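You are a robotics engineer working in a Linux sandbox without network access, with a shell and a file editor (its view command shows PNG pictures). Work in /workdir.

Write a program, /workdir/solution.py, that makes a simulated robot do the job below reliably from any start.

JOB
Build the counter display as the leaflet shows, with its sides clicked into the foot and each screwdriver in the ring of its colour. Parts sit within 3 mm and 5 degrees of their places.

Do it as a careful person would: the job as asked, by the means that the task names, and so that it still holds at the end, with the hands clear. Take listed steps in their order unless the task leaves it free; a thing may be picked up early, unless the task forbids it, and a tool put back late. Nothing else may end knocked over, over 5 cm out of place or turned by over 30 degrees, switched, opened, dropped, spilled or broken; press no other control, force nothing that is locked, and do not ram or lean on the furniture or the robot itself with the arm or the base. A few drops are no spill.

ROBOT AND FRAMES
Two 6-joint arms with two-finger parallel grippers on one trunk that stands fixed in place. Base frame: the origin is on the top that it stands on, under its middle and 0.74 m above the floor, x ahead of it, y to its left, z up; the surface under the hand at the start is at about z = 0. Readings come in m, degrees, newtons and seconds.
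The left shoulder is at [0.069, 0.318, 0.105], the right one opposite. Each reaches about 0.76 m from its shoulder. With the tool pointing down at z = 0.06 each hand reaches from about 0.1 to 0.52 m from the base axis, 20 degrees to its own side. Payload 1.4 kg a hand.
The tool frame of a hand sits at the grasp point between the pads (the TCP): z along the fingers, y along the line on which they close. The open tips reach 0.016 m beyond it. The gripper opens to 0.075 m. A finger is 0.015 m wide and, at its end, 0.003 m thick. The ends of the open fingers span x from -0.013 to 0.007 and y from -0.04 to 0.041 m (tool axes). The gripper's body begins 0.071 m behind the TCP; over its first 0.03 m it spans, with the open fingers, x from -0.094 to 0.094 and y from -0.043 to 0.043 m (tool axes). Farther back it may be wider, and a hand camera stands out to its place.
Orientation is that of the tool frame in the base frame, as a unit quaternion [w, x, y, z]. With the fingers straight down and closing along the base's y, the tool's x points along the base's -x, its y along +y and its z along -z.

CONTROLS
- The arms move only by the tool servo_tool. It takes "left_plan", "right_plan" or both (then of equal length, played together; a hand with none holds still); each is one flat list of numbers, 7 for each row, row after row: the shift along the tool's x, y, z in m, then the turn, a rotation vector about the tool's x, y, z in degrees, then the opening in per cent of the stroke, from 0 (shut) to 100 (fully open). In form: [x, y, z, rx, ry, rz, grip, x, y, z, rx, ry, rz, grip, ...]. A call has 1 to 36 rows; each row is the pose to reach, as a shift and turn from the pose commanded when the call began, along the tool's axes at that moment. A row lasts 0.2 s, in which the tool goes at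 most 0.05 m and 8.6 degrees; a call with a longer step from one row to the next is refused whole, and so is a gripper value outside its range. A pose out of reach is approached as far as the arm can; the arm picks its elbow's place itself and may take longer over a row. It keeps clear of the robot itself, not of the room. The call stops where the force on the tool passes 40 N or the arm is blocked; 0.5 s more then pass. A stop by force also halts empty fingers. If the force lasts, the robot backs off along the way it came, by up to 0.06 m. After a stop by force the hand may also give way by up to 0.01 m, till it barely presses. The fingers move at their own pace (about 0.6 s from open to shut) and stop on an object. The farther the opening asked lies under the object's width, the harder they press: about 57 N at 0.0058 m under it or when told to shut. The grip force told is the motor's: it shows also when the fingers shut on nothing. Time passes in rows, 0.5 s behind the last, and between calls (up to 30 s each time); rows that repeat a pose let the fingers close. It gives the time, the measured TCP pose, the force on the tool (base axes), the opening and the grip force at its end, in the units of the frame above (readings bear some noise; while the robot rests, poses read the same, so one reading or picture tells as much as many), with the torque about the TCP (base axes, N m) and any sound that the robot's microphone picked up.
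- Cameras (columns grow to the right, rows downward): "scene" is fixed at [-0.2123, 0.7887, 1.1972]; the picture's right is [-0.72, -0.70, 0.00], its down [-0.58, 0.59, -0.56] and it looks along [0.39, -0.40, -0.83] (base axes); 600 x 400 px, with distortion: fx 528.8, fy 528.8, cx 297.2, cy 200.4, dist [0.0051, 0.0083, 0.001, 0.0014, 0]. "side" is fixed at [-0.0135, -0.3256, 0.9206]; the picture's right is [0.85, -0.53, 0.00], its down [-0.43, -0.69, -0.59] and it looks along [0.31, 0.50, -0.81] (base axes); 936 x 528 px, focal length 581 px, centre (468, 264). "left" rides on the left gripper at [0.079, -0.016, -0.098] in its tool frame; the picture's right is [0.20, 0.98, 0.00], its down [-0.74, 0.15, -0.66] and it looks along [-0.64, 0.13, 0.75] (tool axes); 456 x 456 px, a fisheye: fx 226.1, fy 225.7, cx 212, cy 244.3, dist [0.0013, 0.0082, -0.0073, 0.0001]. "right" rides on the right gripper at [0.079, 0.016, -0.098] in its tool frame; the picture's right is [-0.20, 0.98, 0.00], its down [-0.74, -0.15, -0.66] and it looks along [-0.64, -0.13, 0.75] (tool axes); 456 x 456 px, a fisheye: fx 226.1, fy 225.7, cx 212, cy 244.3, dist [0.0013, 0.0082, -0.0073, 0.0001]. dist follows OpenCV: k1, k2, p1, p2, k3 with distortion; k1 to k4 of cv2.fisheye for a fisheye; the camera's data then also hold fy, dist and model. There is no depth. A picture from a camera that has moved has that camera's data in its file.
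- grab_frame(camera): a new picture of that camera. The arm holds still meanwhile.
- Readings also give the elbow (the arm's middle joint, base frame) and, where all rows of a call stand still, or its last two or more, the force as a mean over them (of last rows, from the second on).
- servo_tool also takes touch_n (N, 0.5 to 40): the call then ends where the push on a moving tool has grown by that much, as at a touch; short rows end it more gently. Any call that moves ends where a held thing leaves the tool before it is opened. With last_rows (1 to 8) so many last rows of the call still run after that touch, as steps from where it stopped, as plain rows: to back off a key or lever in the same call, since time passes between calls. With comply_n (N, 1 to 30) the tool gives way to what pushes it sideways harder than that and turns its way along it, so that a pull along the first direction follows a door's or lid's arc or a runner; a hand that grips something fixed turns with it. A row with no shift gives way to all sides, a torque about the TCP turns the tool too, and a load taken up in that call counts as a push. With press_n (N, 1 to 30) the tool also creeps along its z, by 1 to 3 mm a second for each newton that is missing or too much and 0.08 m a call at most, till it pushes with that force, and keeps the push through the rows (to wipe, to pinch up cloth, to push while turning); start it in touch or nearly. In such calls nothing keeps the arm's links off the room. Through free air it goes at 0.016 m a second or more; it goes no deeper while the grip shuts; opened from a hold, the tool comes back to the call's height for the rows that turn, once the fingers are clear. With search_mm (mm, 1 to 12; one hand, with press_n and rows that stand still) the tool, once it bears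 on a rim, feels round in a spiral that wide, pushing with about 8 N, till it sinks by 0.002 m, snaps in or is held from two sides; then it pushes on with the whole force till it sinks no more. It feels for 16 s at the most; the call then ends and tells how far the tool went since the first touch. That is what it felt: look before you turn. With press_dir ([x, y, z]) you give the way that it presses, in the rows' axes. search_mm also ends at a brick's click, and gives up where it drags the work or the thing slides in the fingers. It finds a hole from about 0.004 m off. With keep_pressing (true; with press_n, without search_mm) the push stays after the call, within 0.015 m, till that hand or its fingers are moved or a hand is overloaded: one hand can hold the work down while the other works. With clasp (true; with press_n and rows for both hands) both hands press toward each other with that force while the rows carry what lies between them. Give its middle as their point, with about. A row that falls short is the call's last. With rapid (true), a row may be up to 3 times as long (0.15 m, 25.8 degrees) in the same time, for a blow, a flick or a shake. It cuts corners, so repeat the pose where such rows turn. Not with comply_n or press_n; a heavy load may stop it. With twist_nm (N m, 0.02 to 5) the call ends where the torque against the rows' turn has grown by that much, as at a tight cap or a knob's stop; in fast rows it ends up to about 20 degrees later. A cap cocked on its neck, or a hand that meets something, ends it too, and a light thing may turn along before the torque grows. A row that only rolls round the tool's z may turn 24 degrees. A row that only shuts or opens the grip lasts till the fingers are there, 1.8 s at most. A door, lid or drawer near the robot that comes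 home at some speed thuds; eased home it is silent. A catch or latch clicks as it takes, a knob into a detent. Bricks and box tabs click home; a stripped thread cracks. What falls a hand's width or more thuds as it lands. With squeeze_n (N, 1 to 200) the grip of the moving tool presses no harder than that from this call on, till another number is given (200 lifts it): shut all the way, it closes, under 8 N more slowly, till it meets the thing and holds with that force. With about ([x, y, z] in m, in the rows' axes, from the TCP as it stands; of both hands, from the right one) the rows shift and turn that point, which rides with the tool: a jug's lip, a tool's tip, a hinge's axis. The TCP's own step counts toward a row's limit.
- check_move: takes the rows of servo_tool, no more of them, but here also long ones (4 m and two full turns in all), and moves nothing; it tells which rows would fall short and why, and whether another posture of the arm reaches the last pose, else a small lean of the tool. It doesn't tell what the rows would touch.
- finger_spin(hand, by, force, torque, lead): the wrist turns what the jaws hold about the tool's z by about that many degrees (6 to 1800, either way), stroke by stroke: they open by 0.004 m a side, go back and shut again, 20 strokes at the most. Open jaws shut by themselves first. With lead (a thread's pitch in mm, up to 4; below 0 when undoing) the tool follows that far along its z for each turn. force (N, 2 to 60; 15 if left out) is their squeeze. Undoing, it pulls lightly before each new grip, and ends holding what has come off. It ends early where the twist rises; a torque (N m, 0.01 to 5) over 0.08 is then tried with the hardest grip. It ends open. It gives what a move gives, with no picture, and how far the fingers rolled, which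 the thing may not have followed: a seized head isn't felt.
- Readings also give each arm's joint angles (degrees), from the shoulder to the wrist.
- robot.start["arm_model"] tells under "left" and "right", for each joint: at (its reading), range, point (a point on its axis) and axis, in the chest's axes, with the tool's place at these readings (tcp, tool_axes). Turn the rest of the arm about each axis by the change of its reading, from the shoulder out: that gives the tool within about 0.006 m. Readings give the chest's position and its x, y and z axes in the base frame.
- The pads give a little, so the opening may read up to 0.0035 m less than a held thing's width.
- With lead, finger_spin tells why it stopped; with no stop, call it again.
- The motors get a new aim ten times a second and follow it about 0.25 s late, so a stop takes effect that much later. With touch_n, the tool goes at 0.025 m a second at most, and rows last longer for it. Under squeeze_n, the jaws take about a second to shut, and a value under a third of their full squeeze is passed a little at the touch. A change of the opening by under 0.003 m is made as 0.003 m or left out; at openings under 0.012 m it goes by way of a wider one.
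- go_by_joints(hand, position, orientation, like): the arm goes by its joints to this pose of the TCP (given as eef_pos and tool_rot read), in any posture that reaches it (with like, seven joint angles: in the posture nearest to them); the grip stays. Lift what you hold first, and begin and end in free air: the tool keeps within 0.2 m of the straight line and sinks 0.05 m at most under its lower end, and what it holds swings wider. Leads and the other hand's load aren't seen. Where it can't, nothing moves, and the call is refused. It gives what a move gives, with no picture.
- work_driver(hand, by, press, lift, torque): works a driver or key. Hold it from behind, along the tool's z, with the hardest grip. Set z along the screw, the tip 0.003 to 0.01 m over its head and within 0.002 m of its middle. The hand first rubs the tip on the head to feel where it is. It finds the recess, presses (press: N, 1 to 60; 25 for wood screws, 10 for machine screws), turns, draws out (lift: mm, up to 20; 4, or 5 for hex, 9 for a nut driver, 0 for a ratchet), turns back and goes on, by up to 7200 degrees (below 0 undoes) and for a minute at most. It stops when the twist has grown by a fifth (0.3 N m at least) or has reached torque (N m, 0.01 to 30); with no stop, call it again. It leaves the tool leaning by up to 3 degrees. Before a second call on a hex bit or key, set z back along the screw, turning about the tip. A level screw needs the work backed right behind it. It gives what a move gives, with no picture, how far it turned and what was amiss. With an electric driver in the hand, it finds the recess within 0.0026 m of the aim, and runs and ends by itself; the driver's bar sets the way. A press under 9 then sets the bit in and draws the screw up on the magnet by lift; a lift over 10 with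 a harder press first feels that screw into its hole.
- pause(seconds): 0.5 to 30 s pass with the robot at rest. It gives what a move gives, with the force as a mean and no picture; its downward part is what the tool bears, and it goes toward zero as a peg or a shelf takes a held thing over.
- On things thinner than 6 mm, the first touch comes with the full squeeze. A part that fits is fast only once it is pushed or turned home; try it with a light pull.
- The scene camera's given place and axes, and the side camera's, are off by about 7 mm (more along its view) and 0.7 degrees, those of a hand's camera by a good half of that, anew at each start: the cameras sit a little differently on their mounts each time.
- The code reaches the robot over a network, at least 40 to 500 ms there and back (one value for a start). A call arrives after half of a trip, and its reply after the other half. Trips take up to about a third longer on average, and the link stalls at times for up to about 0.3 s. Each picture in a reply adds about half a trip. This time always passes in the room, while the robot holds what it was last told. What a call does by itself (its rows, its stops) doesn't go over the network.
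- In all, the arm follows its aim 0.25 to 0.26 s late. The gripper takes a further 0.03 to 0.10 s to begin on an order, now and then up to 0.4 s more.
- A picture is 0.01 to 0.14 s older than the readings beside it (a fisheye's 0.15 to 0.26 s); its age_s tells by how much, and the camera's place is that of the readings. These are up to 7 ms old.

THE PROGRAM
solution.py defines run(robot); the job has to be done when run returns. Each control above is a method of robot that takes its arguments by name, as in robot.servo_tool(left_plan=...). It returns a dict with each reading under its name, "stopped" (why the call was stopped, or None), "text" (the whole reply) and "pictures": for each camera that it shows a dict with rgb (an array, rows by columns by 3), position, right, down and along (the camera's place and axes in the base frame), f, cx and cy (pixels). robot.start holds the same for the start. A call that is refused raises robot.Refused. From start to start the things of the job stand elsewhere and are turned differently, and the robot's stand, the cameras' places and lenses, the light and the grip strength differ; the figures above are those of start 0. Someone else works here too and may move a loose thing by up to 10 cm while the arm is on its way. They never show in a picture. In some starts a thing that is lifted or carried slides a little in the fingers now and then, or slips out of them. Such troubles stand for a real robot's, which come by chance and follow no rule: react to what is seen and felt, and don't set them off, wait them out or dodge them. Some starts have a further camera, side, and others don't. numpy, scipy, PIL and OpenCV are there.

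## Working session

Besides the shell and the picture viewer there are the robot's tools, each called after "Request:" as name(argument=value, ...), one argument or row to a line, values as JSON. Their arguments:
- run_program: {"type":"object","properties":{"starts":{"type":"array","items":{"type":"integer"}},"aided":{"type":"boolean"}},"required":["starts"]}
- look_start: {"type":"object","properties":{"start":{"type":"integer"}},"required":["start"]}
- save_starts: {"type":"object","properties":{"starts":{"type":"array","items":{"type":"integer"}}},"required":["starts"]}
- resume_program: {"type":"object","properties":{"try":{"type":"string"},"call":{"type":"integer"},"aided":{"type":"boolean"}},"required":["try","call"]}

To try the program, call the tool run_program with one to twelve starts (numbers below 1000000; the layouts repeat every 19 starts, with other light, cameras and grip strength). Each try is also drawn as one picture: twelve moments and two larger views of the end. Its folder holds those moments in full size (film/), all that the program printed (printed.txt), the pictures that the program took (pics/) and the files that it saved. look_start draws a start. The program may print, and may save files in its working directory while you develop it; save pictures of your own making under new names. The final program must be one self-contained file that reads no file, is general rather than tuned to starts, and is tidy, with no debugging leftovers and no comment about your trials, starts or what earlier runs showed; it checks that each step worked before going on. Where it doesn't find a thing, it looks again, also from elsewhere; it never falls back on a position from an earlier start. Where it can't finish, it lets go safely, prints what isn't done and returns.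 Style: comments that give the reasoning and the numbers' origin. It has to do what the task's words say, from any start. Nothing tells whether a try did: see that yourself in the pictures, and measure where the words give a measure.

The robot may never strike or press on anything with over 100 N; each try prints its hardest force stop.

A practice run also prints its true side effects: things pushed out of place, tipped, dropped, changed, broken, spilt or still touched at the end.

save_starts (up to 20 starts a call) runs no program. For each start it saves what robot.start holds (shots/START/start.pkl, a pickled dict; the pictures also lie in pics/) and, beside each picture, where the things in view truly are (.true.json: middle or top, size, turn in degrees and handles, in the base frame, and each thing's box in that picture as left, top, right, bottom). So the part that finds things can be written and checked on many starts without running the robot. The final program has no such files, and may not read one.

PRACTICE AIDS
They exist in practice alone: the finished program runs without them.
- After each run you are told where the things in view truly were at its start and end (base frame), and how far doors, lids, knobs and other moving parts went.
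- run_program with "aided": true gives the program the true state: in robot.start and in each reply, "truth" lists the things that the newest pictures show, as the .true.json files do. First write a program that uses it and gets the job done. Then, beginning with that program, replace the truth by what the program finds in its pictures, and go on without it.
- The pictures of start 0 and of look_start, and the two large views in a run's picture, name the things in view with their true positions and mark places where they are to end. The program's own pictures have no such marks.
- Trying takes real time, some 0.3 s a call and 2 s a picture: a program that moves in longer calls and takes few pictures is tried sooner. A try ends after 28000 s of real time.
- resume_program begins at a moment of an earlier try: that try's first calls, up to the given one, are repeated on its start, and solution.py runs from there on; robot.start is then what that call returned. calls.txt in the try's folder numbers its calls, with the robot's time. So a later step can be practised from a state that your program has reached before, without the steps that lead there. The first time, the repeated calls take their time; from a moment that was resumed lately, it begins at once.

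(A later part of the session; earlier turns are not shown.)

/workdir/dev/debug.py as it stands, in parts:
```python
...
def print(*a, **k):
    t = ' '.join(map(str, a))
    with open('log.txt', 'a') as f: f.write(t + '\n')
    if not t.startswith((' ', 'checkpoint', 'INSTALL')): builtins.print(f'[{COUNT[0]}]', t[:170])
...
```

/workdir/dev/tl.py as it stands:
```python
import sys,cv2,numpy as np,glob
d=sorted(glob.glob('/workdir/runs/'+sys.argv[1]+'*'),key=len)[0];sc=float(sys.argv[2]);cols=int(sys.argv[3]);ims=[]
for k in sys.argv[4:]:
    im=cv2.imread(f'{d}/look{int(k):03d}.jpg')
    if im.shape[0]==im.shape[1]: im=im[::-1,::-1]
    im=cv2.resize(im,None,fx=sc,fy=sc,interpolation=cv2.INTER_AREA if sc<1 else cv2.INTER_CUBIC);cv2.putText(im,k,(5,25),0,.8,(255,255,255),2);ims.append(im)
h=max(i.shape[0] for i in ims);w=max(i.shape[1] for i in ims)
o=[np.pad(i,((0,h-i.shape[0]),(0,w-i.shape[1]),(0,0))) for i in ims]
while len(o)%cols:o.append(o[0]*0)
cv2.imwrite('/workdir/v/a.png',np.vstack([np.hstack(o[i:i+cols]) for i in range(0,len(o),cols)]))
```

Request:
run_program(
  starts=[2,18,4,5,6,7,8,10],
)

```text
start 2: the program ran to its end; ended at 2660 s after 1264 calls; force stops 0; side effects: cd green is still touched; picture: runs/024_start2/film.png
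truly, at the start (base frame, m): display foot middle [0.279, 0.293, 0.013], turned 5.0 degrees; display sign middle [0.341, 0.0, 0.06], turned 4.0 degrees; green stubby screwdriver middle [0.232, 0.556, 0.013], turned -17.0 degrees; orange stubby screwdriver middle [0.23, 0.689, 0.013], turned -7.0 degrees; two-hole rail middle [0.133, 0.521, 0.007], turned 80.0 degrees; red screwdriver middle [0.395, 0.625, 0.013], turned 86.0 degrees; blue screwdriver middle [0.368, 0.684, 0.013], turned 91.0 degrees; yellow screwdriver middle [0.38, 0.56, 0.013], turned 91.0 degrees; three-hole rail middle [0.463, 0.376, 0.007], turned -92.0 degrees; stepped display side middle [0.292, 0.138, 0.101], turned -86.0 degrees; stepped display side middle [0.296, 0.068, 0.101], turned -86.0 degrees; clear model cover middle [0.425, -0.17, 0.012], turned -90.0 degrees; wide bronze bush middle [0.27, -0.25, 0.005], turned -90.0 degrees; ratchet model base middle [0.325, -0.42, 0.037], turned -90.0 degrees; toothed ratchet wheel middle [0.275, -0.16, 0.025], turned -90.0 degrees; display leaflet middle [0.609, 0.362, 0.133], turned -89.0 degrees
truly, at the end (base frame, m): display foot middle [0.314, 0.329, 0.013], turned -91.0 degrees; display sign middle [0.364, 0.328, 0.216], turned -91.0 degrees; green stubby screwdriver middle [0.279, 0.363, 0.141], turned -128.0 degrees; orange stubby screwdriver middle [0.276, 0.293, 0.098], turned -129.0 degrees; two-hole rail middle [0.276, 0.33, 0.081], turned -91.0 degrees; red screwdriver middle [0.326, 0.402, 0.136], turned -110.0 degrees; blue screwdriver middle [0.325, 0.33, 0.136], turned -129.0 degrees; yellow screwdriver middle [0.324, 0.258, 0.136], turned -140.0 degrees; three-hole rail middle [0.325, 0.329, 0.129], turned -91.0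 degrees; stepped display side middle [0.315, 0.439, 0.102], turned -91.0 degrees; stepped display side middle [0.312, 0.219, 0.102], turned -91.0 degrees; slotted panel rest middle [0.354, 0.111, 0.013], turned -91.0 degrees; display leaflet middle [0.609, 0.362, 0.133], turned -89.0 degrees; yellow selector cam middle [0.265, -0.073, 0.029], turned -20.0 degrees
truly, parts that move: brown mailer right inner wall turns from 90 (shut) to 0 (open) degrees: -0 at the start, -0 to -0 on the way, -0 at the end
[30] Trying again, as the left arm was held up.
[116] Trying again, as the right arm was held up.
[288] Trying again, as the green driver jams.
[348] Trying again, as the green driver does not go in.
[355] Trying again, as the left arm was held up.
[424] Trying again, as the green driver does not go in.
[457] Trying again, as the left arm was held up.
[555] Stopped, as the green driver does not go in.

start 18: the program ran to its end; ended at 1028 s after 477 calls; force stops 0; side effects: none; picture: runs/024_start18/film.png
truly, at the start (base frame, m): display foot middle [0.345, -0.036, 0.013], turned 91.0 degrees; display sign middle [0.356, -0.389, 0.06], turned -1.0 degrees; green stubby screwdriver middle [0.137, 0.144, 0.013], turned -17.0 degrees; orange stubby screwdriver middle [0.154, 0.285, 0.013], turned 22.0 degrees; two-hole rail middle [0.144, -0.062, 0.007], turned 72.0 degrees; red screwdriver middle [0.374, 0.214, 0.013], turned 97.0 degrees; blue screwdriver middle [0.411, 0.297, 0.013], turned 106.0 degrees; yellow screwdriver middle [0.366, 0.147, 0.013], turned 93.0 degrees; three-hole rail middle [0.476, -0.019, 0.007], turned -84.0 degrees; stepped display side middle [0.318, -0.248, 0.101], turned -91.0 degrees; stepped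 display side middle [0.317, -0.318, 0.101], turned -91.0 degrees; slotted panel rest middle [0.357, -0.319, 0.013], turned -91.0 degrees; yellow selector cam middle [0.265, -0.473, 0.029], turned -20.0 degrees; green grease tin middle [0.395, 0.52, 0.008], turned -90.0 degrees; yellow bit holder carton middle [0.245, 0.51, 0.008], turned 5.0 degrees; clear model cover middle [0.425, -0.57, 0.012], turned -90.0 degrees
truly, at the end (base frame, m): display foot middle [0.328, -0.061, 0.013], turned -96.0 degrees; display sign middle [0.378, -0.066, 0.216], turned 84.0 degrees; green stubby screwdriver middle [0.137, 0.144, 0.013], turned -17.0 degrees; orange stubby screwdriver middle [0.154, 0.285, 0.013], turned 22.0 degrees; two-hole rail middle [0.29, -0.057, 0.081], turned -96.0 degrees; red screwdriver middle [0.374, 0.214, 0.013], turned 97.0 degrees; blue screwdriver middle [0.411, 0.297, 0.013], turned 106.0 degrees; yellow screwdriver middle [0.366, 0.147, 0.013], turned 93.0 degrees; three-hole rail middle [0.34, -0.062, 0.129], turned -96.0 degrees; stepped display side middle [0.34, 0.048, 0.102], turned -97.0 degrees; stepped display side middle [0.316, -0.171, 0.102], turned -97.0 degrees; yellow bit holder carton middle [0.245, 0.51, 0.008], turned 5.0 degrees; brown mailer right inner wall middle [0.25, 0.629, 0.002], turned to -0.0 degrees (shut 90.0, open 0.0); brown mailer right wall top middle [0.25, 0.66, 0.002], turned to -0.0 degrees (shut 90.0, open 0.0); brown mailer right front ear middle [0.171, 0.703, 0.002], turned to -0.0 degrees (shut 90.0, open 0.0); brown mailer right outer wall middle [0.25, 0.692, 0.002], turned to -0.0 degrees (shut 90.0, open 0.0)
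truly, parts that move: brown mailer right inner wall turns from 90 (shut) to 0 (open) degrees: -0 at the start, -0 to -0 on the way, -0 at the end; brown mailer right wall top turns from 90 (shut) to 0 (open) degrees: -0 at the start, -0 to -0 on the way, -0 at the end; brown mailer right front ear turns from 90 (shut) to 0 (open) degrees: -0 at the start, -0 to -0 on the way, -0 at the end; brown mailer right outer wall turns from 90 (shut) to 0 (open) degrees: -0 at the start, -0 to -0 on the way, -0 at the end
[113] Trying again, as the sign sits 2.2 mm off its place.
[129] Trying again, as the yellow driver is not where it was.
[133] Trying again, as the yellow driver is not where it was.
[136] Trying again, as the yellow driver is not where it was.
[139] Trying again, as the yellow driver is not where it was.
[143] Trying again, as the yellow driver is not where it was.
[146] Stopped, as the yellow driver is not where it was.

start 4: the program ran to its end; ended at 426 s after 196 calls; force stops 0; side effects: none; picture: runs/024_start4/film.png
truly, at the start (base frame, m): display foot middle [0.337, 0.365, 0.013], turned -85.0 degrees; display sign middle [0.243, 0.029, 0.06], turned -7.0 degrees; green stubby screwdriver middle [0.167, 0.582, 0.013], turned -6.0 degrees; orange stubby screwdriver middle [0.208, 0.696, 0.013], turned 11.0 degrees; two-hole rail middle [0.176, 0.378, 0.007], turned -92.0 degrees; red screwdriver middle [0.369, 0.622, 0.013], turned 92.0 degrees; blue screwdriver middle [0.46, 0.696, 0.013], turned 85.0 degrees; yellow screwdriver middle [0.371, 0.556, 0.013], turned 80.0 degrees; three-hole rail middle [0.465, 0.365, 0.007], turned -90.0 degrees; stepped display side middle [0.219, 0.172, 0.101], turned -97.0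 degrees; stepped display side middle [0.211, 0.103, 0.101], turned -97.0 degrees; clear model cover middle [0.425, -0.17, 0.012], turned -90.0 degrees; wide bronze bush middle [0.27, -0.25, 0.005], turned -90.0 degrees; ratchet model base middle [0.325, -0.42, 0.037], turned -90.0 degrees; toothed ratchet wheel middle [0.275, -0.16, 0.025], turned -90.0 degrees; model leaflet middle [0.624, -0.42, 0.133], turned -90.0 degrees
truly, at the end (base frame, m): display foot middle [0.337, 0.365, 0.013], turned -85.0 degrees; display sign middle [0.243, 0.029, 0.06], turned -7.0 degrees; green stubby screwdriver middle [0.167, 0.582, 0.013], turned -6.0 degrees; orange stubby screwdriver middle [0.208, 0.696, 0.013], turned 11.0 degrees; two-hole rail middle [0.299, 0.361, 0.088], turned -85.0 degrees; red screwdriver middle [0.369, 0.622, 0.013], turned 92.0 degrees; blue screwdriver middle [0.46, 0.696, 0.013], turned 85.0 degrees; yellow screwdriver middle [0.371, 0.556, 0.013], turned 80.0 degrees; three-hole rail middle [0.35, 0.366, 0.129], turned -85.0 degrees; stepped display side middle [0.327, 0.474, 0.102], turned -85.0 degrees; stepped display side middle [0.348, 0.255, 0.102], turned -84.0 degrees; slotted panel rest middle [0.251, 0.098, 0.013], turned -97.0 degrees; display leaflet middle [0.609, 0.376, 0.133], turned -93.0 degrees; yellow selector cam middle [0.265, -0.073, 0.029], turned -20.0 degrees
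[59] Trying again, as the two-hole rail sits 7.8 mm off its place.
[59] Trying again, as no hand can take the two-hole rail where it is.
[59] Trying again, as no hand can take the two-hole rail where it is.
[59] Trying again, as no hand can take the two-hole rail where it is.
[59] Trying again, as no hand can take the two-hole rail where it is.
[59] Stopped, as no hand can take the two-hole rail where it is.

start 5: the program ran to its end; ended at 700 s after 345 calls; force stops 0; side effects: none; picture: runs/024_start5/film.png
truly, at the start (base frame, m): display foot middle [0.338, 0.181, 0.013], turned -93.0 degrees; display sign middle [0.354, -0.192, 0.06], turned -5.0 degrees; green stubby screwdriver middle [0.208, 0.299, 0.013], turned 0.0 degrees; orange stubby screwdriver middle [0.15, 0.445, 0.013], turned 16.0 degrees; two-hole rail middle [0.098, 0.157, 0.007], turned 171.0 degrees; red screwdriver middle [0.384, 0.421, 0.013], turned 94.0 degrees; blue screwdriver middle [0.464, 0.501, 0.013], turned 97.0 degrees; yellow screwdriver middle [0.394, 0.354, 0.013], turned 90.0 degrees; three-hole rail middle [0.458, 0.153, 0.007], turned -95.0 degrees; stepped display side middle [0.327, -0.048, 0.101], turned -95.0 degrees; stepped display side middle [0.32, -0.118, 0.101], turned -95.0 degrees; clear model cover middle [0.425, -0.37, 0.012], turned -90.0 degrees; yellow selector cam middle [0.265, -0.273, 0.029], turned -20.0 degrees; toothed ratchet wheel middle [0.275, -0.36, 0.025], turned -90.0 degrees; slotted panel rest middle [0.36, -0.122, 0.013], turned -95.0 degrees; wide bronze bush middle [0.27, -0.45, 0.005], turned -90.0 degrees
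truly, at the end (base frame, m): display foot middle [0.338, 0.181, 0.013], turned -93.0 degrees; display sign middle [0.354, -0.192, 0.06], turned -5.0 degrees; green stubby screwdriver middle [0.208, 0.299, 0.013], turned 0.0 degrees; orange stubby screwdriver middle [0.15, 0.445, 0.013], turned 16.0 degrees; two-hole rail middle [0.098, 0.157, 0.007], turned 171.0 degrees; red screwdriver middle [0.384, 0.421, 0.013], turned 94.0 degrees; blue screwdriver middle [0.464, 0.501, 0.013], turned 97.0 degrees; yellow screwdriver middle [0.394, 0.354, 0.013], turned 90.0 degrees; three-hole rail middle [0.35, 0.181, 0.129], turned -93.0 degrees; stepped display side middle [0.343, 0.291, 0.102], turned -93.0 degrees; stepped display side middle [0.333, 0.071, 0.102], turned -92.0 degrees; wide bronze bush middle [0.27, -0.45, 0.005], turned -90.0 degrees; toothed ratchet wheel middle [0.275, -0.36, 0.025], turned -90.0 degrees; ratchet model base middle [0.325, -0.62, 0.037], turned -90.0 degrees; yellow selector cam middle [0.265, -0.273, 0.029], turned -20.0 degrees; clear model cover middle [0.425, -0.37, 0.012], turned -90.0 degrees
truly, parts that move: brown mailer right inner wall turns from 90 (shut) to 0 (open) degrees: -0 at the start, -0 to -0 on the way, -0 at the end
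[68] Trying again, as the second side does not go in.
[88] Trying again, as the left arm was held up.
[90] Trying again, as the left arm was held up.
[92] Trying again, as the left arm was held up.
[94] Trying again, as the left arm was held up.
[96] Trying again, as the left arm was held up.
[98] Stopped, as the left arm was held up.

start 6: the program ran to its end; ended at 1160 s after 547 calls; force stops 0; side effects: none; picture: runs/024_start6/film.png
truly, at the start (base frame, m): display foot middle [0.359, 0.34, 0.013], turned -89.0 degrees; display sign middle [0.338, 0.008, 0.06], turned -12.0 degrees; green stubby screwdriver middle [0.127, 0.471, 0.013], turned -30.0 degrees; orange stubby screwdriver middle [0.134, 0.679, 0.013], turned 31.0 degrees; two-hole rail middle [0.232, 0.379, 0.007], turned 91.0 degrees; red screwdriver middle [0.413, 0.619, 0.013], turned 84.0 degrees; blue screwdriver middle [0.417, 0.708, 0.013], turned 101.0 degrees; yellow screwdriver middle [0.38, 0.532, 0.013], turned 84.0 degrees; three-hole rail middle [0.468, 0.344, 0.007], turned -90.0 degrees; stepped display side middle [0.329, 0.153, 0.101], turned -102.0 degrees; stepped display side middle [0.314, 0.085, 0.101], turned -102.0 degrees; clear model cover middle [0.425, -0.17, 0.012], turned -90.0 degrees; wide bronze bush middle [0.27, -0.25, 0.005], turned -90.0 degrees; ratchet model base middle [0.325, -0.42, 0.037], turned -90.0 degrees; toothed ratchet wheel middle [0.275, -0.16, 0.025], turned -90.0 degrees; display leaflet middle [0.624, 0.365, 0.133], turned -90.0 degrees
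truly, at the end (base frame, m): display foot middle [0.359, 0.34, 0.013], turned -89.0 degrees; display sign middle [0.409, 0.34, 0.216], turned -89.0 degrees; green stubby screwdriver middle [0.321, 0.377, 0.098], turned -113.0 degrees; orange stubby screwdriver middle [0.321, 0.303, 0.098], turned -121.0 degrees; two-hole rail middle [0.321, 0.34, 0.081], turned -89.0 degrees; red screwdriver middle [0.37, 0.413, 0.136], turned -121.0 degrees; blue screwdriver middle [0.372, 0.341, 0.136], turned -129.0 degrees; yellow screwdriver middle [0.371, 0.269, 0.136], turned -138.0 degrees; three-hole rail middle [0.371, 0.341, 0.129], turned -89.0 degrees; stepped display side middle [0.358, 0.45, 0.102], turned -89.0 degrees; stepped display side middle [0.36, 0.23, 0.102], turned -89.0 degrees; ratchet model base middle [0.325, -0.42, 0.037], turned -90.0 degrees; green model pawl middle [0.317, -0.623, 0.011], turned -82.0 degrees; red model pawl middle [0.323, -0.733, 0.011], turned -98.0 degrees; toothed ratchet wheel middle [0.275, -0.16, 0.025], turned -90.0 degrees; model leaflet middle [0.624, -0.42, 0.133], turned -90.0 degrees
truly, parts that move: brown mailer right inner wall turns from 90 (shut) to 0 (open) degrees: -0 at the start, -0 to -0 on the way, -0 at the end

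start 7: the program ran to its end; ended at 1035 s after 452 calls; force stops 0; side effects: none; picture: runs/024_start7/film.png
truly, at the start (base frame, m): display foot middle [0.313, -0.057, 0.013], turned -85.0 degrees; display sign middle [0.329, -0.392, 0.06], turned 3.0 degrees; green stubby screwdriver middle [0.199, 0.163, 0.013], turned -29.0 degrees; orange stubby screwdriver middle [0.208, 0.284, 0.013], turned -14.0 degrees; two-hole rail middle [0.12, -0.043, 0.007], turned -93.0 degrees; red screwdriver middle [0.371, 0.212, 0.013], turned 92.0 degrees; blue screwdriver middle [0.486, 0.292, 0.013], turned 98.0 degrees; yellow screwdriver middle [0.371, 0.161, 0.013], turned 89.0 degrees; three-hole rail middle [0.457, -0.016, 0.007], turned -85.0 degrees; stepped display side middle [0.283, -0.255, 0.101], turned -87.0 degrees; stepped display side middle [0.287, -0.325, 0.101], turned -87.0 degrees; slotted panel rest middle [0.326, -0.322, 0.013], turned -87.0 degrees; yellow selector cam middle [0.265, -0.473, 0.029], turned -20.0 degrees; green grease tin middle [0.395, 0.52, 0.008], turned -90.0 degrees; yellow bit holder carton middle [0.245, 0.51, 0.008], turned 5.0 degrees; clear model cover middle [0.425, -0.57, 0.012], turned -90.0 degrees
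truly, at the end (base frame, m): display foot middle [0.313, -0.057, 0.013], turned -85.0 degrees; display sign middle [0.363, -0.053, 0.216], turned 95.0 degrees; green stubby screwdriver middle [0.271, -0.022, 0.098], turned -116.0 degrees; orange stubby screwdriver middle [0.277, -0.097, 0.098], turned -127.0 degrees; two-hole rail middle [0.274, -0.06, 0.081], turned -85.0 degrees; red screwdriver middle [0.319, 0.016, 0.136], turned -70.0 degrees; blue screwdriver middle [0.325, -0.057, 0.136], turned -150.0 degrees; yellow screwdriver middle [0.331, -0.127, 0.136], turned -80.0 degrees; three-hole rail middle [0.325, -0.056, 0.129], turned -85.0 degrees; stepped display side middle [0.304, 0.052, 0.102], turned -85.0 degrees; stepped display side middle [0.322, -0.167, 0.102], turned -85.0 degrees; yellow selector cam middle [0.265, -0.473, 0.029], turned -20.0 degrees; toothed ratchet wheel middle [0.275, -0.56, 0.025], turned -90.0 degrees; yellow bit holder carton middle [0.245, 0.51, 0.008], turned 5.0 degrees; brown mailer right inner wall middle [0.25, 0.629, 0.002], turned to -0.0 degrees (shut 90.0, open 0.0); slotted panel rest middle [0.326, -0.322, 0.013], turned -87.0 degrees
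truly, parts that move: brown mailer right inner wall turns from 90 (shut) to 0 (open) degrees: -0 at the start, -0 to -0 on the way, -0 at the end; brown mailer right wall top turns from 90 (shut) to 0 (open) degrees: -0 at the start, -0 to -0 on the way, -0 at the end; brown mailer right front ear turns from 90 (shut) to 0 (open) degrees: -0 at the start, -0 to -0 on the way, -0 at the end; brown mailer right outer wall turns from 90 (shut) to 0 (open) degrees: -0 at the start, -0 to -0 on the way, -0 at the end

start 8: the program ran to its end; ended at 462 s after 202 calls; force stops 0; side effects: none; picture: runs/024_start8/film.png
truly, at the start (base frame, m): display foot middle [0.324, 0.364, 0.013], turned -83.0 degrees; display sign middle [0.317, 0.031, 0.06], turned 9.0 degrees; green stubby screwdriver middle [0.227, 0.57, 0.013], turned -10.0 degrees; orange stubby screwdriver middle [0.234, 0.697, 0.013], turned 5.0 degrees; two-hole rail middle [0.092, 0.485, 0.007], turned -66.0 degrees; red screwdriver middle [0.387, 0.621, 0.013], turned 98.0 degrees; blue screwdriver middle [0.373, 0.704, 0.013], turned 93.0 degrees; yellow screwdriver middle [0.386, 0.554, 0.013], turned 95.0 degrees; three-hole rail middle [0.46, 0.356, 0.007], turned -84.0 degrees; stepped display side middle [0.256, 0.163, 0.101], turned -81.0 degrees; stepped display side middle [0.266, 0.094, 0.101], turned -81.0 degrees; clear model cover middle [0.425, -0.17, 0.012], turned -90.0 degrees; wide bronze bush middle [0.27, -0.25, 0.005], turned -90.0 degrees; ratchet model base middle [0.325, -0.42, 0.037], turned -90.0 degrees; display leaflet middle [0.611, 0.328, 0.133], turned -92.0 degrees; toothed ratchet wheel middle [0.275, -0.16, 0.025], turned -90.0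 degrees
truly, at the end (base frame, m): display foot middle [0.324, 0.364, 0.013], turned -83.0 degrees; display sign middle [0.317, 0.031, 0.06], turned 9.0 degrees; green stubby screwdriver middle [0.227, 0.57, 0.013], turned -10.0 degrees; orange stubby screwdriver middle [0.234, 0.697, 0.013], turned 5.0 degrees; two-hole rail middle [0.285, 0.359, 0.089], turned -83.0 degrees; red screwdriver middle [0.387, 0.621, 0.013], turned 98.0 degrees; blue screwdriver middle [0.373, 0.704, 0.013], turned 93.0 degrees; yellow screwdriver middle [0.386, 0.554, 0.013], turned 95.0 degrees; three-hole rail middle [0.336, 0.366, 0.129], turned -83.0 degrees; stepped display side middle [0.31, 0.473, 0.102], turned -83.0 degrees; stepped display side middle [0.338, 0.255, 0.102], turned -83.0 degrees; slotted panel rest middle [0.306, 0.1, 0.013], turned -81.0 degrees; yellow selector cam middle [0.265, -0.073, 0.029], turned -20.0 degrees; display leaflet middle [0.611, 0.328, 0.133], turned -92.0 degrees; toothed ratchet wheel middle [0.275, -0.16, 0.025], turned -90.0 degrees
[64] Trying again, as the two-hole rail sits 8.3 mm off its place.
[64] Trying again, as no hand can take the two-hole rail where it is.
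[64] Trying again, as no hand can take the two-hole rail where it is.
[64] Trying again, as no hand can take the two-hole rail where it is.
[64] Trying again, as no hand can take the two-hole rail where it is.
[64] Stopped, as no hand can take the two-hole rail where it is.

start 10: the program ran to its end; ended at 1178 s after 487 calls; force stops 0; side effects: none; picture: runs/024_start10/film.png
truly, at the start (base frame, m): display foot middle [0.295, 0.165, 0.013], turned -90.0 degrees; display sign middle [0.323, -0.206, 0.06], turned 0.0 degrees; green stubby screwdriver middle [0.178, 0.378, 0.013], turned -4.0 degrees; orange stubby screwdriver middle [0.181, 0.497, 0.013], turned -3.0 degrees; two-hole rail middle [0.159, 0.177, 0.007], turned -96.0 degrees; red screwdriver middle [0.321, 0.411, 0.013], turned 95.0 degrees; blue screwdriver middle [0.42, 0.497, 0.013], turned 80.0 degrees; yellow screwdriver middle [0.325, 0.355, 0.013], turned 91.0 degrees; three-hole rail middle [0.401, 0.129, 0.007], turned 88.0 degrees; stepped display side middle [0.283, -0.066, 0.101], turned -90.0 degrees; stepped display side middle [0.283, -0.136, 0.101], turned -90.0 degrees; yellow bit holder carton middle [0.195, 0.71, 0.008], turned 5.0 degrees; clear model cover middle [0.375, -0.37, 0.012], turned -90.0 degrees; green grease tin middle [0.345, 0.72, 0.008], turned -90.0 degrees; slotted panel rest middle [0.323, -0.136, 0.013], turned -90.0 degrees; yellow selector cam middle [0.215, -0.273, 0.029], turned -20.0 degrees
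truly, at the end (base frame, m): display foot middle [0.295, 0.165, 0.013], turned -90.0 degrees; display sign middle [0.346, 0.165, 0.216], turned 90.0 degrees; green stubby screwdriver middle [0.256, 0.203, 0.098], turned -83.0 degrees; orange stubby screwdriver middle [0.258, 0.128, 0.098], turned -159.0 degrees; two-hole rail middle [0.257, 0.165, 0.081], turned -90.0 degrees; red screwdriver middle [0.306, 0.236, 0.136], turned -69.0 degrees; blue screwdriver middle [0.306, 0.164, 0.136], turned -80.0 degrees; yellow screwdriver middle [0.308, 0.092, 0.136], turned -156.0 degrees; three-hole rail middle [0.307, 0.165, 0.129], turned -90.0 degrees; stepped display side middle [0.295, 0.275, 0.102], turned -90.0 degrees; stepped display side middle [0.295, 0.055, 0.102], turned -90.0 degrees; wide bronze bush middle [0.22, -0.45, 0.005], turned -90.0 degrees; toothed ratchet wheel middle [0.225, -0.36, 0.025], turned -90.0 degrees; ratchet model base middle [0.275, -0.62, 0.037], turned -90.0 degrees; yellow bit holder carton middle [0.195, 0.71, 0.008], turned 5.0 degrees; clear model cover middle [0.375, -0.37, 0.012], turned -90.0 degrees
truly, parts that move: brown mailer right inner wall turns from 90 (shut) to 0 (open) degrees: -0 at the start, -0 to -0 on the way, -0 at the end
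[87] Trying again, as the left arm was held up.
```

```bash
cd /workdir; for s in 4 8; do sed -n '/INSTALL two/,/sits/p' runs/024_start$s/log.txt | cut -c1-150 | tail -24; done; for s in 2 18 6 7 10; do echo $s; sed -n '/INSTALL two/,/DONE two/p' runs/024_start$s/log.txt | grep "PICK\|confirm\|PRESS\|bear" | tail -5| cut -c1-150; done
```

```text
     seen [-0.3  0.1 11.5 -0.3  0.1 12.1] rot [ 0.1 -5.9 -0. ]
     bear (0.0,) [-0.2  0.5 11.4 -0.5  0.5 11.9] rot [ 0.1 -5.9  0.1] F [-0.3  0.1  2.2]
  look 56 right c180 t393 [-0.1  0.2  0.   0.1 -0.  -0. ] leaflet:0.23/27 blue:0.19/7 foot:0.57/120 rest:1.00/16 first:0.78/40 second:0.88/69 three:0.
     refit two-hole rail 0.89
  look 57 right c180 t393 [ 0.   0.1  0.1  0.  -0.  -0. ] leaflet:0.23/27 blue:0.20/6 foot:0.58/119 rest:1.00/16 first:0.80/37 second:0.91/66 three:0.
     confirm [ 0.8  0.1  8.3 -0.9  0.   8.6] rot [  0.1 -11.    0.4]
 PRESS
     bear (8,) [ 0.8  0.1  8.3 -0.9  0.   8.6] rot [  0.1 -11.    0.4] F [ 0.3  0.8 11.4]
     bear () [ 0.8  0.1  8.3 -0.9  0.   8.6] rot [  0.1 -11.    0.4] F [-0.1 -0.7 -0.7]
  look 58 right c186 t406 [ 0.1  0.1  0.1  0.  -0.   0. ] leaflet:0.29/27 blue:0.22/7 foot:0.60/119 rest:1.00/16 first:0.80/39 second:0.92/67 three:0.
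     refit two-hole rail 0.88
  look 59 right c186 t406 [ 0.1  0.1  0.   0.  -0.   0. ] leaflet:0.31/27 blue:0.27/7 foot:0.61/119 rest:1.00/16 first:0.81/37 second:0.94/66 three:0.
     confirm [ 1.3 -0.1  7.  -0.7 -0.1  7.8] rot [ 0.2 -9.3  0.5]
Trying again, as the two-hole rail sits 7.8 mm off its place.
INSTALL two-hole rail t 411.5 call 188
Trying again, as no hand can take the two-hole rail where it is.
INSTALL two-hole rail t 415.0 call 190
Trying again, as no hand can take the two-hole rail where it is.
INSTALL two-hole rail t 418.6 call 192
Trying again, as no hand can take the two-hole rail where it is.
INSTALL two-hole rail t 422.2 call 194
Trying again, as no hand can take the two-hole rail where it is.
INSTALL two-hole rail t 425.8 call 196
Stopped, as no hand can take the two-hole rail where it is.
     seen [-0.6  0.  13.  -0.5  0.  13.1] rot [ 0.  -5.7 -0. ]
     bear (0.0,) [-0.4  0.2 12.7 -0.9  0.2 12.6] rot [-0.  -5.7  0.1] F [-1.4 -0.3  1.2]
  look 61 right c186 t429 [ 0.1 -0.  -0.  -0.  -0.   0. ] two:0.43/174 foot:0.78/85 rest:1.00/41 leaflet:0.94/27 first:0.80/35 second:0.86/59 three:0.
     refit two-hole rail 0.88
  look 62 right c186 t429 [ 0.1 -0.  -0.   0.  -0.   0. ] foot:0.76/88 rest:1.00/41 leaflet:0.94/27 first:0.88/30 second:0.91/53 three:0.78/77 two:0.8
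     confirm [-1.3 -0.4  9.4 -1.  -0.4  9.2] rot [ -0.1 -12.1  -0.1]
 PRESS
     bear (8,) [-1.3 -0.4  9.4 -1.  -0.4  9.2] rot [ -0.1 -12.1  -0.1] F [-1.   0.6 13.1]
     bear () [-1.3 -0.4  9.4 -1.  -0.4  9.2] rot [ -0.1 -12.1  -0.1] F [-0.2  0.7 -0.2]
  look 63 right c192 t442 [ 0.1 -0.  -0.   0.  -0.   0. ] foot:0.75/88 rest:1.00/41 leaflet:0.97/26 first:0.94/32 second:0.90/53 three:0.78/75 two:0.5
     refit two-hole rail 0.88
  look 64 right c192 t442 [ 0.1 -0.  -0.1  0.  -0.  -0. ] foot:0.75/88 rest:1.00/41 leaflet:0.97/26 first:0.94/30 second:0.90/52 three:0.78/74 two:0.8
     confirm [-0.2 -0.3  7.6 -0.6 -0.3  8.3] rot [  0.2 -10.4   0.1]
Trying again, as the two-hole rail sits 8.3 mm off its place.
INSTALL two-hole rail t 447.8 call 194
Trying again, as no hand can take the two-hole rail where it is.
INSTALL two-hole rail t 451.4 call 196
Trying again, as no hand can take the two-hole rail where it is.
INSTALL two-hole rail t 455.1 call 198
Trying again, as no hand can take the two-hole rail where it is.
INSTALL two-hole rail t 458.7 call 200
Trying again, as no hand can take the two-hole rail where it is.
INSTALL two-hole rail t 462.3 call 202
Stopped, as no hand can take the two-hole rail where it is.
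2
 PICK two-hole rail left at [ 0. 15. 23.] z [-0.    0.09 -1.  ] x [-0.    1.    0.09]
     bear () [ 0.   0.1 10.9 -0.2  0.1 10.8] rot [-0.  -5.5  0.1] F [-1.3  1.1  0.8]
     bear (0.0,) [ 0.2  0.9 10.3 -0.8  0.9 10.5] rot [ 0.  -5.5  0.3] F [-2.3 -0.3  0.5]
     confirm [-0.1  0.1 -0.  -0.2  0.1 -0.4] rot [-0.1 -0.4  0. ]
18
     bear () [221.4  -8.6 -70.3 175.5 -13.5 -71.8] rot [-0.4 -0.1 12. ] F [4.5 0.1 2.6]
 PICK two-hole rail right at [  0. -15.  23.] z [ 0.    0.26 -0.97] x [-0.   -0.97 -0.26]
     bear () [-0.5  1.4 10.2  0.   1.4 12.8] rot [ 0.7 -5.2 -0.2] F [-0.5  1.   1.2]
     bear (0.0,) [-0.9  0.7 10.6  0.7  0.7 11.1] rot [ 0.1 -5.  -0.4] F [-0.5  1.3  0.9]
     confirm [-0.1  0.4 -0.   0.   0.4  0.1] rot [ 0. -0. -0.]
6
     confirm [ 4.4 -0.1  6.2  0.1 -0.2  7.6] rot [  0.5 -10.    1.1]
 PRESS
     bear (8,) [ 4.4 -0.1  6.2  0.1 -0.2  7.6] rot [  0.5 -10.    1.1] F [-1.4  0.1 10.4]
     bear () [ 4.4 -0.1  6.2  0.1 -0.2  7.6] rot [  0.5 -10.    1.1] F [ 0.2 -0.6 -2.1]
     confirm [ 0.1 -0.2  0.1 -0.  -0.2  0.3] rot [ 0.1 -0.6  0. ]
7
 PICK two-hole rail right at [ 0. 45. 23.] z [ 0.    0.09 -1.  ] x [-0.   -1.   -0.09]
     bear () [-0.4  0.2 10.6 -0.3  0.2 11.7] rot [ 0.3 -5.  -0.1] F [0.8 1.7 0.2]
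     bear (0.0,) [-0.4 -0.7 11.2  0.1 -0.7 11.3] rot [ 0.  -5.3 -0.1] F [1.  1.8 0. ]
     confirm [-0.1  0.2 -0.1  0.1  0.2 -0.9] rot [-0.2 -0.8 -0. ]
10
 PICK two-hole rail left at [  0. -15.  23.] z [-0.    0.09 -1.  ] x [-0.    1.    0.09]
     bear () [ 0.1  0.3 12.8 -0.6  0.3 11.8] rot [-0.3 -5.1  0.2] F [ 0.6 -1.2  0.9]
     bear (0.0,) [ 0.6  0.6 10.9 -0.7  0.6 10.5] rot [-0.1 -5.2  0.3] F [ 0.2 -1.5  0. ]
     confirm [ 0.1 -0.1 -0.6 -0.  -0.1  0.1] rot [ 0.2 -0.4  0. ]
```

```bash
cd /workdir; sed -n '/INSTALL yellow/,$p' runs/024_start18/log.txt | cut -c1-200 | head -24; echo; sed -n '/INSTALL two/,$p' runs/024_start5/log.txt | cut -c1-170 | head -14; sed -n '/INSTALL second/,/does not go/p' runs/024_start5/log.txt | grep -v look | cut -c1-100 | head -32
```

```text
INSTALL yellow driver t 916.0 call 417
 PICK yellow driver right at [ 7.  0. 58.] z [-0.84  0.   -0.54] x [-0.54  0.    0.84]
  look 127 right c422 t933 [ 0.6  0.5 -0.5 -0.  -0.1 -0. ] blue:0.15/48 foot:0.50/95 leaflet:0.68/22 sign:1.00/18 first:0.91/62 second:0.86/15 three:0.89/39 two:0.57/126 yellow:0.72/57 red:0.75/49
     found yellow 1.52 [358. 145.  12.]
  look 128 right c422 t933 [ 0.2 -0.1  0.1 -0.  -0.  -0. ] blue:0.13/50 foot:0.51/95 leaflet:0.68/22 sign:1.00/18 first:0.91/62 second:0.86/15 three:0.89/39 two:0.57/125 yellow:0.72/57 red:0.75/49
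  look 129 right c425 t938 [ 0.3 -0.9 -1.9  0.1  0.3 -0. ] foot:0.44/91 yellow:0.38/48 blue:0.19/43 rest:0.74/9 leaflet:0.69/22 sign:1.00/8 first:0.98/43 second:1.00/7 three:1.00/21 two:0.90/42 red:0.
Trying again, as the yellow driver is not where it was.
INSTALL yellow driver t 942.1 call 427
 SEARCH yellow driver
  look 130 right c429 t946 [ 0.4 -0.5 -0.6 -0.1 -0.  -0.2] blue:0.18/45 foot:0.60/73 rest:0.95/32 leaflet:0.52/21 sign:0.79/72 first:0.81/71 second:0.80/74 three:0.87/221 two:0.84/200 yellow:0.93/50 r
     found blue 1.54 [402. 297.  12.]
  look 131 right c429 t946 [-0.1  0.  -0.   0.   0.   0. ] foot:0.60/73 rest:0.95/32 leaflet:0.52/21 sign:0.77/72 first:0.81/71 second:0.80/74 three:0.87/221 two:0.84/200 yellow:0.93/50 blue:0.77/38 r
     found yellow 1.71 [357. 146.  12.]
 PICK yellow driver right at [ 7.  0. 58.] z [-0.84  0.   -0.54] x [-0.54  0.    0.84]
  look 132 right c432 t952 [ 0.4  0.3  0.1  0.  -0.1  0. ] foot:0.46/96 leaflet:0.66/23 sign:1.00/19 first:0.86/61 second:0.90/15 three:0.94/40 two:0.54/126 yellow:0.64/55 blue:0.80/31 red:0.72/47
  look 133 right c434 t955 [ 0.1 -0.4 -1.6  0.2  0.3 -0.1] foot:0.42/91 yellow:0.40/48 rest:0.77/9 leaflet:0.67/22 sign:1.00/9 first:1.00/44 second:1.00/7 three:1.00/22 two:0.87/43 blue:0.73/31 red:0.
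Trying again, as the yellow driver is not where it was.
INSTALL yellow driver t 958.8 call 436
 SEARCH yellow driver
  look 134 right c438 t962 [ 0.5 -0.3 -0.4 -0.1 -0.1 -0.1] foot:0.61/73 rest:0.92/32 leaflet:0.52/22 sign:0.79/70 first:0.81/72 second:0.78/75 three:0.87/222 two:0.85/201 yellow:0.88/50 blue:0.80/38 r
     found yellow 1.68 [357. 146.  12.]
 PICK yellow driver right at [ 7.  0. 58.] z [-0.84  0.   -0.54] x [-0.54  0.    0.84]
  look 135 right c441 t968 [ 0.4 -0.3  0.5 -0.1 -0.1 -0.1] foot:0.46/98 leaflet:0.71/21 sign:1.00/19 first:0.88/58 second:0.94/16 three:0.97/40 two:0.54/116 yellow:0.67/55 blue:0.80/31 red:0.71/47
  look 136 right c446 t974 [ 0.3 -0.6 -2.1  0.2  0.2 -0.1] yellow:0.43/48 foot:0.47/91 rest:0.77/9 leaflet:0.68/21 sign:1.00/9 first:0.98/44 second:0.92/7 three:1.00/22 two:0.93/42 blue:0.74/31 red:0.

INSTALL two-hole rail t 588.7 call 286
 PICK two-hole rail left at [  0. -15.  23.] z [-0.   -0.09 -1.  ] x [-0.   -1.    0.09]
  look 87 left c292 t609 [ 0.7  0.2  0.8 -0.   0.  -0.1] foot:0.52/31 rest:0.96/26 first:1.00/8 two:0.86/221 blue:0.70/17 red:0.77/18 green:0.96/12
  look 88 left c295 t614 [ 1.3 -0.5  0.3  0.1 -0.   0. ] rest:0.95/22 first:1.00/12 three:1.00/12 two:0.82/223 blue:0.74/14 red:0.55/8 green:0.81/11
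Trying again, as the left arm was held up.
INSTALL two-hole rail t 622.4 call 299
 PICK two-hole rail left at [  0. -15.  23.] z [-0.   -0.09 -1.  ] x [-0.   -1.    0.09]
  look 89 left c302 t626 [-0.3  0.1 -0.2 -0.1 -0.2  0.1] foot:0.51/29 rest:1.00/23 first:0.76/23 two:0.87/227 blue:0.77/18 red:0.80/19 green:0.96/13
  look 90 left c305 t631 [ 0.9 -0.1  0.4  0.   0.1 -0.1] red:0.35/7 rest:0.95/23 first:1.00/12 three:1.00/11 two:0.83/224 blue:0.81/11 green:0.85/11
Trying again, as the left arm was held up.
INSTALL two-hole rail t 639.2 call 309
 PICK two-hole rail left at [  0. -15.  23.] z [-0.   -0.09 -1.  ] x [-0.   -1.    0.09]
  look 91 left c312 t642 [-0.3  0.1 -0.1 -0.1 -0.2  0.1] foot:0.53/30 rest:1.00/23 first:0.83/20 two:0.87/224 blue:0.74/17 red:0.80/19 green:1.00/11
  look 92 left c315 t648 [ 0.6  0.   0.5  0.1 -0.  -0.2] red:0.39/8 rest:0.95/22 first:0.94/13 three:1.00/12 two:0.81/223 blue:0.78/14 green:0.71/10
INSTALL second side t 177.5 call 66
 PICK second side right at [ 3.  0. 88.] z [ 0.5   0.   -0.87] x [-0.87  0.   -0.5 ]
   clamp w 0.0084 [-0.   0.  -1.2  0.  -0.1  0. ]
     in hand w 0.0084 [ 0.3 -0.1 -2.6 -0.2 -0.4  0.2]
checkpoint second_above call 89 time 234.4
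     in hand w 0.0084 [ 1.7 -0.3 -2.1  0.4 -0.9  0.5]
     seen [-1.1 -1.6 33.7] rot [-1.6 -0.2 -1.1]
     in hand w 0.0084 [ 1.1 -0.1 -1.7  0.1 -0.5  0.7]
     seen [-0.8  2.  23.4] rot [0.4 0.1 0.1]
     bear () [-0.6  0.6 17.5] rot [0.3 0.  0.2] F [0.4 2.2 2.5]
     in hand w 0.0084 [ 0.8 -0.1 -1.8  0.2 -0.4  0.5]
     seen [ 0.1 -0.2 17.8] rot [ 0.2 -0.1  0.2]
     bear () [ 0.4  0.8 26.2] rot [ 0.3 -0.2  0.3] F [-0.5 -2.8 -1.9]
     in hand w 0.0084 [ 1.  -0.1 -1.3  0.  -0.3  0.7]
     seen [ 0.1  0.8 24.6] rot [0.3 0.1 0.1]
     bear () [-0.5  0.3 17. ] rot [ 0.4 -0.2 -0.1] F [2.6 2.5 3.5]
     in hand w 0.0084 [ 1.  -0.  -1.7  0.3 -0.6  0.4]
     seen [ 0.2 -0.4 17.5] rot [-0.2 -0.4 -0. ]
     bear () [ 1.6  1.6 26.4] rot [ 0.3 -0.6  0.1] F [0.4 0.4 0.4]
     in hand w 0.0084 [ 0.9 -0.1 -1.6  0.1 -0.3  0.6]
     seen [-2.3  1.1 23.3] rot [0.2 0.3 0.3]
     bear () [-0.4  0.1 16.9] rot [ 0.3 -0.  -0.2] F [0.5 2.8 3. ]
     in hand w 0.0084 [ 1.  -0.  -1.6  0.3 -0.5  0.4]
     seen [-0.4 -0.4 16.9] rot [-0.  -0.2 -0.3]
     bear () [ 1.1  1.6 24.9] rot [ 0.1 -0.4 -0.4] F [-2.  -2.6 -2.7]
     in hand w 0.0084 [ 1.1 -0.1 -1.3  0.1 -0.3  0.7]
     seen [ 0.9  2.7 24.9] rot [ 0.5 -0.2 -0.4]
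     bear () [-0.1 -1.1 19.4] rot [ 0.4 -0.2  0. ] F [0.7 1.8 2.6]
     bear () [ 0.6  0.1 25.9] rot [ 0.4 -0.3  0. ] F [-0.6 -2.6 -2.1]
     in hand w 0.0084 [ 1.3  0.1 -1.2  0.1 -0.3  0.9]
     seen [ 0.6  0.1 25.5] rot [ 0.4 -0.3 -0.1]
     bear () [-0.2 -2.4 18.9] rot [ 0.3 -0.3  0.2] F [1.6 2.  3.2]
```

```bash
cd /workdir; python3 dev/tl.py 024_start18 1.5 3 127 129 130; cp v/a.png v/b.png; python3 dev/tl.py 024_start5 1.5 3 87 88 40;python3 - <<'E'
import cv2,numpy as np
a,b=cv2.imread('/workdir/v/b.png'),cv2.imread('/workdir/v/a.png');im=np.vstack([a,b]);print(im.shape);cv2.imwrite('/workdir/v/a.png',cv2.resize(im,(1560,1040),interpolation=cv2.INTER_AREA))
E
sed -n '/INSTALL second/,/DONE second/p' runs/024_start5/log.txt | grep "bear\|seen" | cut -c1-100 | sed -n '17,70p' | grep -B1 -A1 "bear () \[.* 1[0-9]\.[0-9]\] rot" | grep -v "^--\| 2[2-9]\.[0-9]\] rot"
```

```text
(2736, 4104, 3)
     bear () [-0.2 -2.4 18.9] rot [ 0.3 -0.3  0.2] F [1.6 2.  3.2]
     bear () [-0.4 -2.2 19.7] rot [ 0.1 -0.1 -0.1] F [2.1 3.2 4.3]
     bear () [-1.   0.7 17.2] rot [ 0. -0. -0.] F [3.3 5.7 4.4]
     seen [-0.5 -0.5 17.3] rot [-0.4 -0.3 -0.1]
     bear () [ 0.1 -0.9 19.6] rot [ 0.3 -0.2  0. ] F [0.4 1.4 3.2]
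     bear () [-0.3 -1.3 18.7] rot [ 0.3 -0.  -0.2] F [0.9 2.8 3.6]
     bear () [-0.5 -0.2 18.9] rot [-0.  -0.2  0.1] F [0.4 0.6 2.6]
     bear () [-0.8  0.1 16.9] rot [-0.1  0.  -0.1] F [0.7 2.6 2.9]
     seen [-1.1 -0.6 17.2] rot [-0.5 -0.1 -0.2]
     bear () [ 0.6  1.2 19.1] rot [ 0.  -0.3 -0.2] F [0.7 1.4 3. ]
     bear () [-0.5  0.3 12.3] rot [ 0.   0.3 -0.1] F [-0.1  1.1 -1. ]
     seen [-0.5 -0.1 11.9] rot [-0.2  0.2 -0.1]
```

View /workdir/v/a.png

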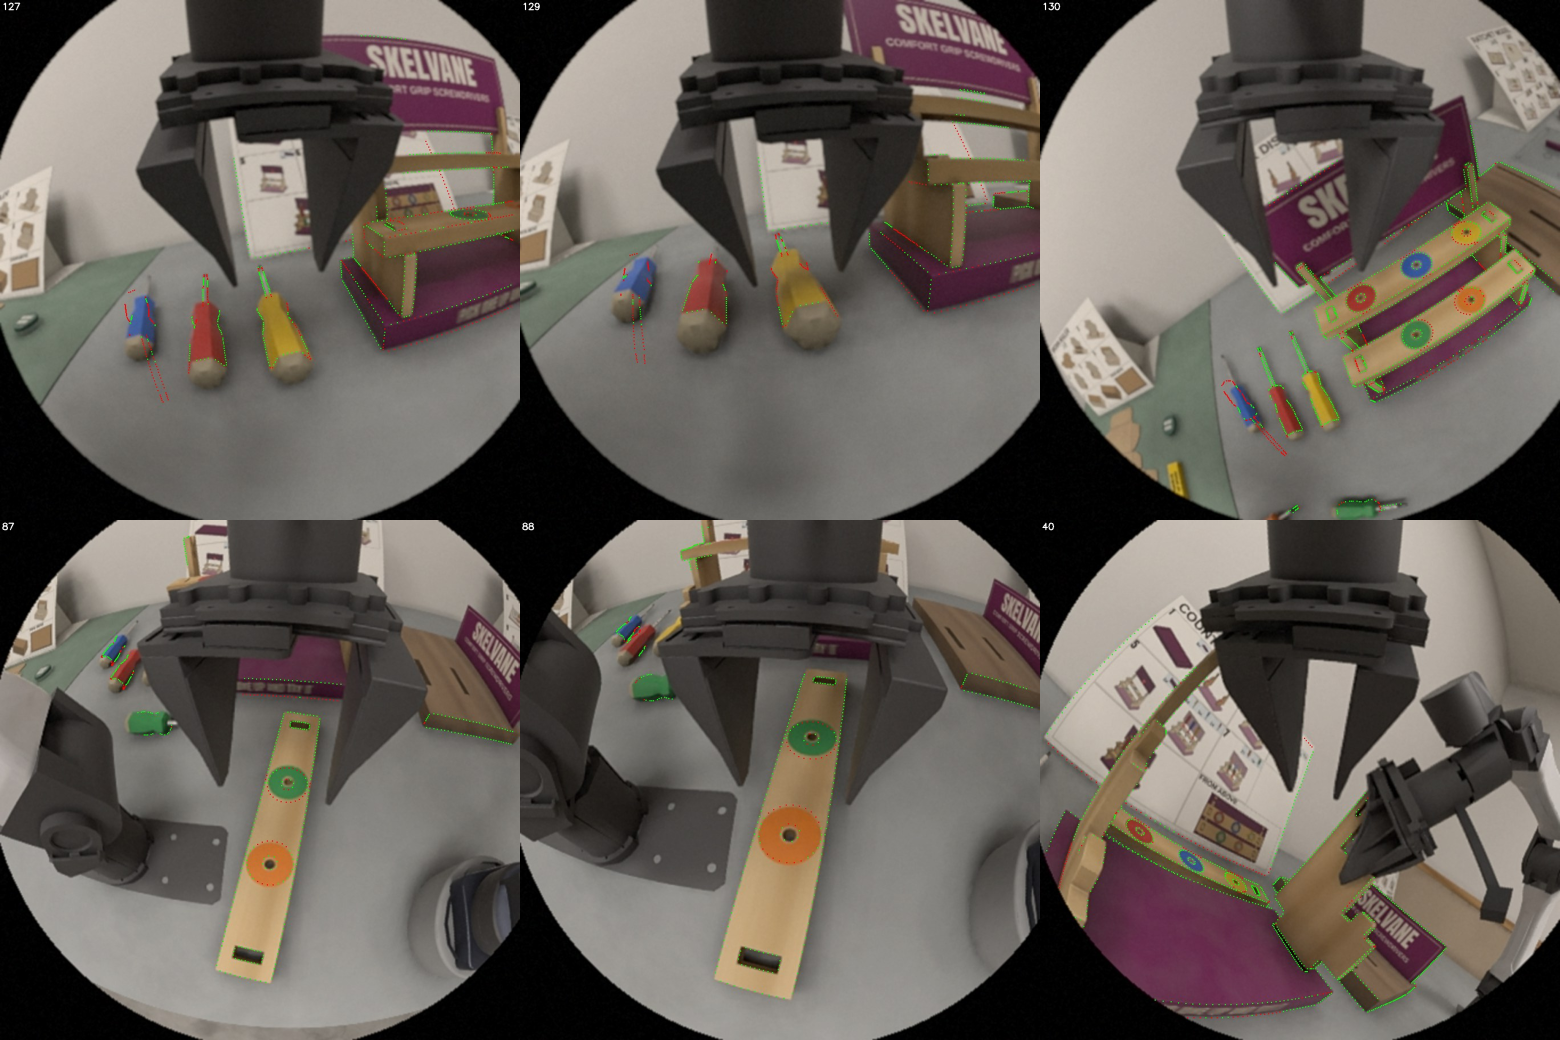

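```bash
cd /workdir; grep -n "held up" -B4 runs/024_start2/log.txt | cut -c1-130 | head -12;  grep -n "held up" -B3 runs/024_start10/log.txt | cut -c1-130; grep "found rest" runs/024_start2/log.txt | tail -4; sed -n '/INSTALL green/,$p' runs/024_start2/log.txt | grep -v "in hand\|checkp" | sed 's/\(look [0-9]* [a-z]*\).*\(green:[^ ]*\).*/\1 \2/' | cut -c1-100 | sed -n '1,8p;16,50p'
```

```text
99-     refit first side 0.56
100-  look 30 right c103 t278 [ 0.4  0.3 -1.   0.  -0.  -0. ] green:0.22/13 foot:0.73/116 leaflet:1.00/7 first:0.56/146 three:1.00
101-     in hand w 0.0084 [ 4.8 -1.   9.8  1.7  2.7  1.1]
102-     seen [ 8.1 -0.2 31.5] rot [ 0.2 -1.  -1.9]
103:Trying again, as the left arm was held up.
--
319-     in hand w 0.0043 [-0.4 -0.9 -0.2  0.9  0.7 -0.1]
320-     seen [ 0.1 -1.3 37.5  0.9 -1.3 37.4] rot [-0.   0.2 -0.2]
321-     bear () [-3.6  1.6 34.7 -3.3  1.6 38.3] rot [ 0.9 -0.6 -0.1] F [2.5 2.2 0.2]
322-     bear () [-4.8 -0.  41.7 -4.5 -0.1 42.9] rot [ 0.3 -0.2 -0.1] F [-0.7 -1.8 -1.9]
323:Trying again, as the right arm was held up.
--
231- PICK yellow driver left at [ 7.  0. 58.] z [-0.94  0.   -0.34] x [ 0.34 -0.   -0.94]
232-  look 86 left c262 t625 [-0.9 -1.2  1.7 -0.4 -0.1 -0.3] foot:0.74/62 rest:0.65/11 yellow:0.76/114
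233-  look 87 left c264 t629 [-0.3  0.5  1.3 -0.1 -0.2  0.2] foot:1.00/25 yellow:0.81/125
234:Trying again, as the left arm was held up.
     found rest 1.14 [319.  22.   0.]
     found rest 1.17 [399.  20.   0.]
     found rest 1.36 [345.  68.  -0.]
     found rest 1.15 [358. 113.  -0.]
INSTALL green driver t 1315.1 call 606
 PICK green driver left at [ 6.  0. 34.] z [-0.98  0.   -0.17] x [ 0.17 -0.   -0.98]
  look 193 left green:0.78/65
  look 194 left green:0.75/65
  look 195 left green:0.60/66
   clamp w 0.0278 [ 0.1 -0.  -1.2  0.  -0.1 -0. ]
  look 196 left green:0.65/60
 LAY green driver [0.11 0.11 0.01]
   clamp w 0.0275 [-0.1  0.  -0.8  0.  -0.1  0. ]
  look 202 left green:0.25/16
     refit green driver 0.29
  look 203 left green:0.25/16
  look 204 left green:0.27/15
     refit green driver 0.5
  look 205 left green:0.24/15
  look 206 right green:0.73/44
     seen [ 0.3 -0.6 58. ] rot [-0.2  1.   0.9]
  look 207 left green:0.35/15
     refit green driver 0.54
  look 208 left green:0.35/15
  look 209 right green:0.69/43
     refit green driver 0.7
  look 210 right green:0.66/44
     seen [ 0.1  2.2 43.8] rot [-0.9 -0.8 -1.4]
     bear () [ 1.4  0.9 38.1] rot [-0.6  0.7  0.1] F [-0.2 -1.1  2.1]
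  look 211 left green:0.38/21
     refit green driver 0.41
  look 212 left green:0.34/21
  look 213 right green:0.64/43
     refit green driver 0.62
  look 214 right green:0.60/43
     seen [ 2.7  0.6 38.4] rot [-1.   1.4  0.9]
     bear () [-0.4 -0.1 44.5] rot [-0.   0.2  0.2] F [ 1.1 -0.9 -1.2]
  look 215 left green:0.32/17
     refit green driver 0.51
  look 216 left green:0.32/17
  look 217 right green:0.64/43
     refit green driver 0.71
  look 218 right green:0.73/42
     seen [ 0.7  3.  44.7] rot [-3.1  0.6  0.8]
     bear () [ 2.5 -0.1 38.6] rot [-0.3  0.6 -0. ] F [-0.5  0.3  2.5]
     bear () [ 2.2 -1.6 44.7] rot [-0.   0.6 -0. ] F [-0.3  0.3 -1.2]
  look 219 left green:0.30/16
```

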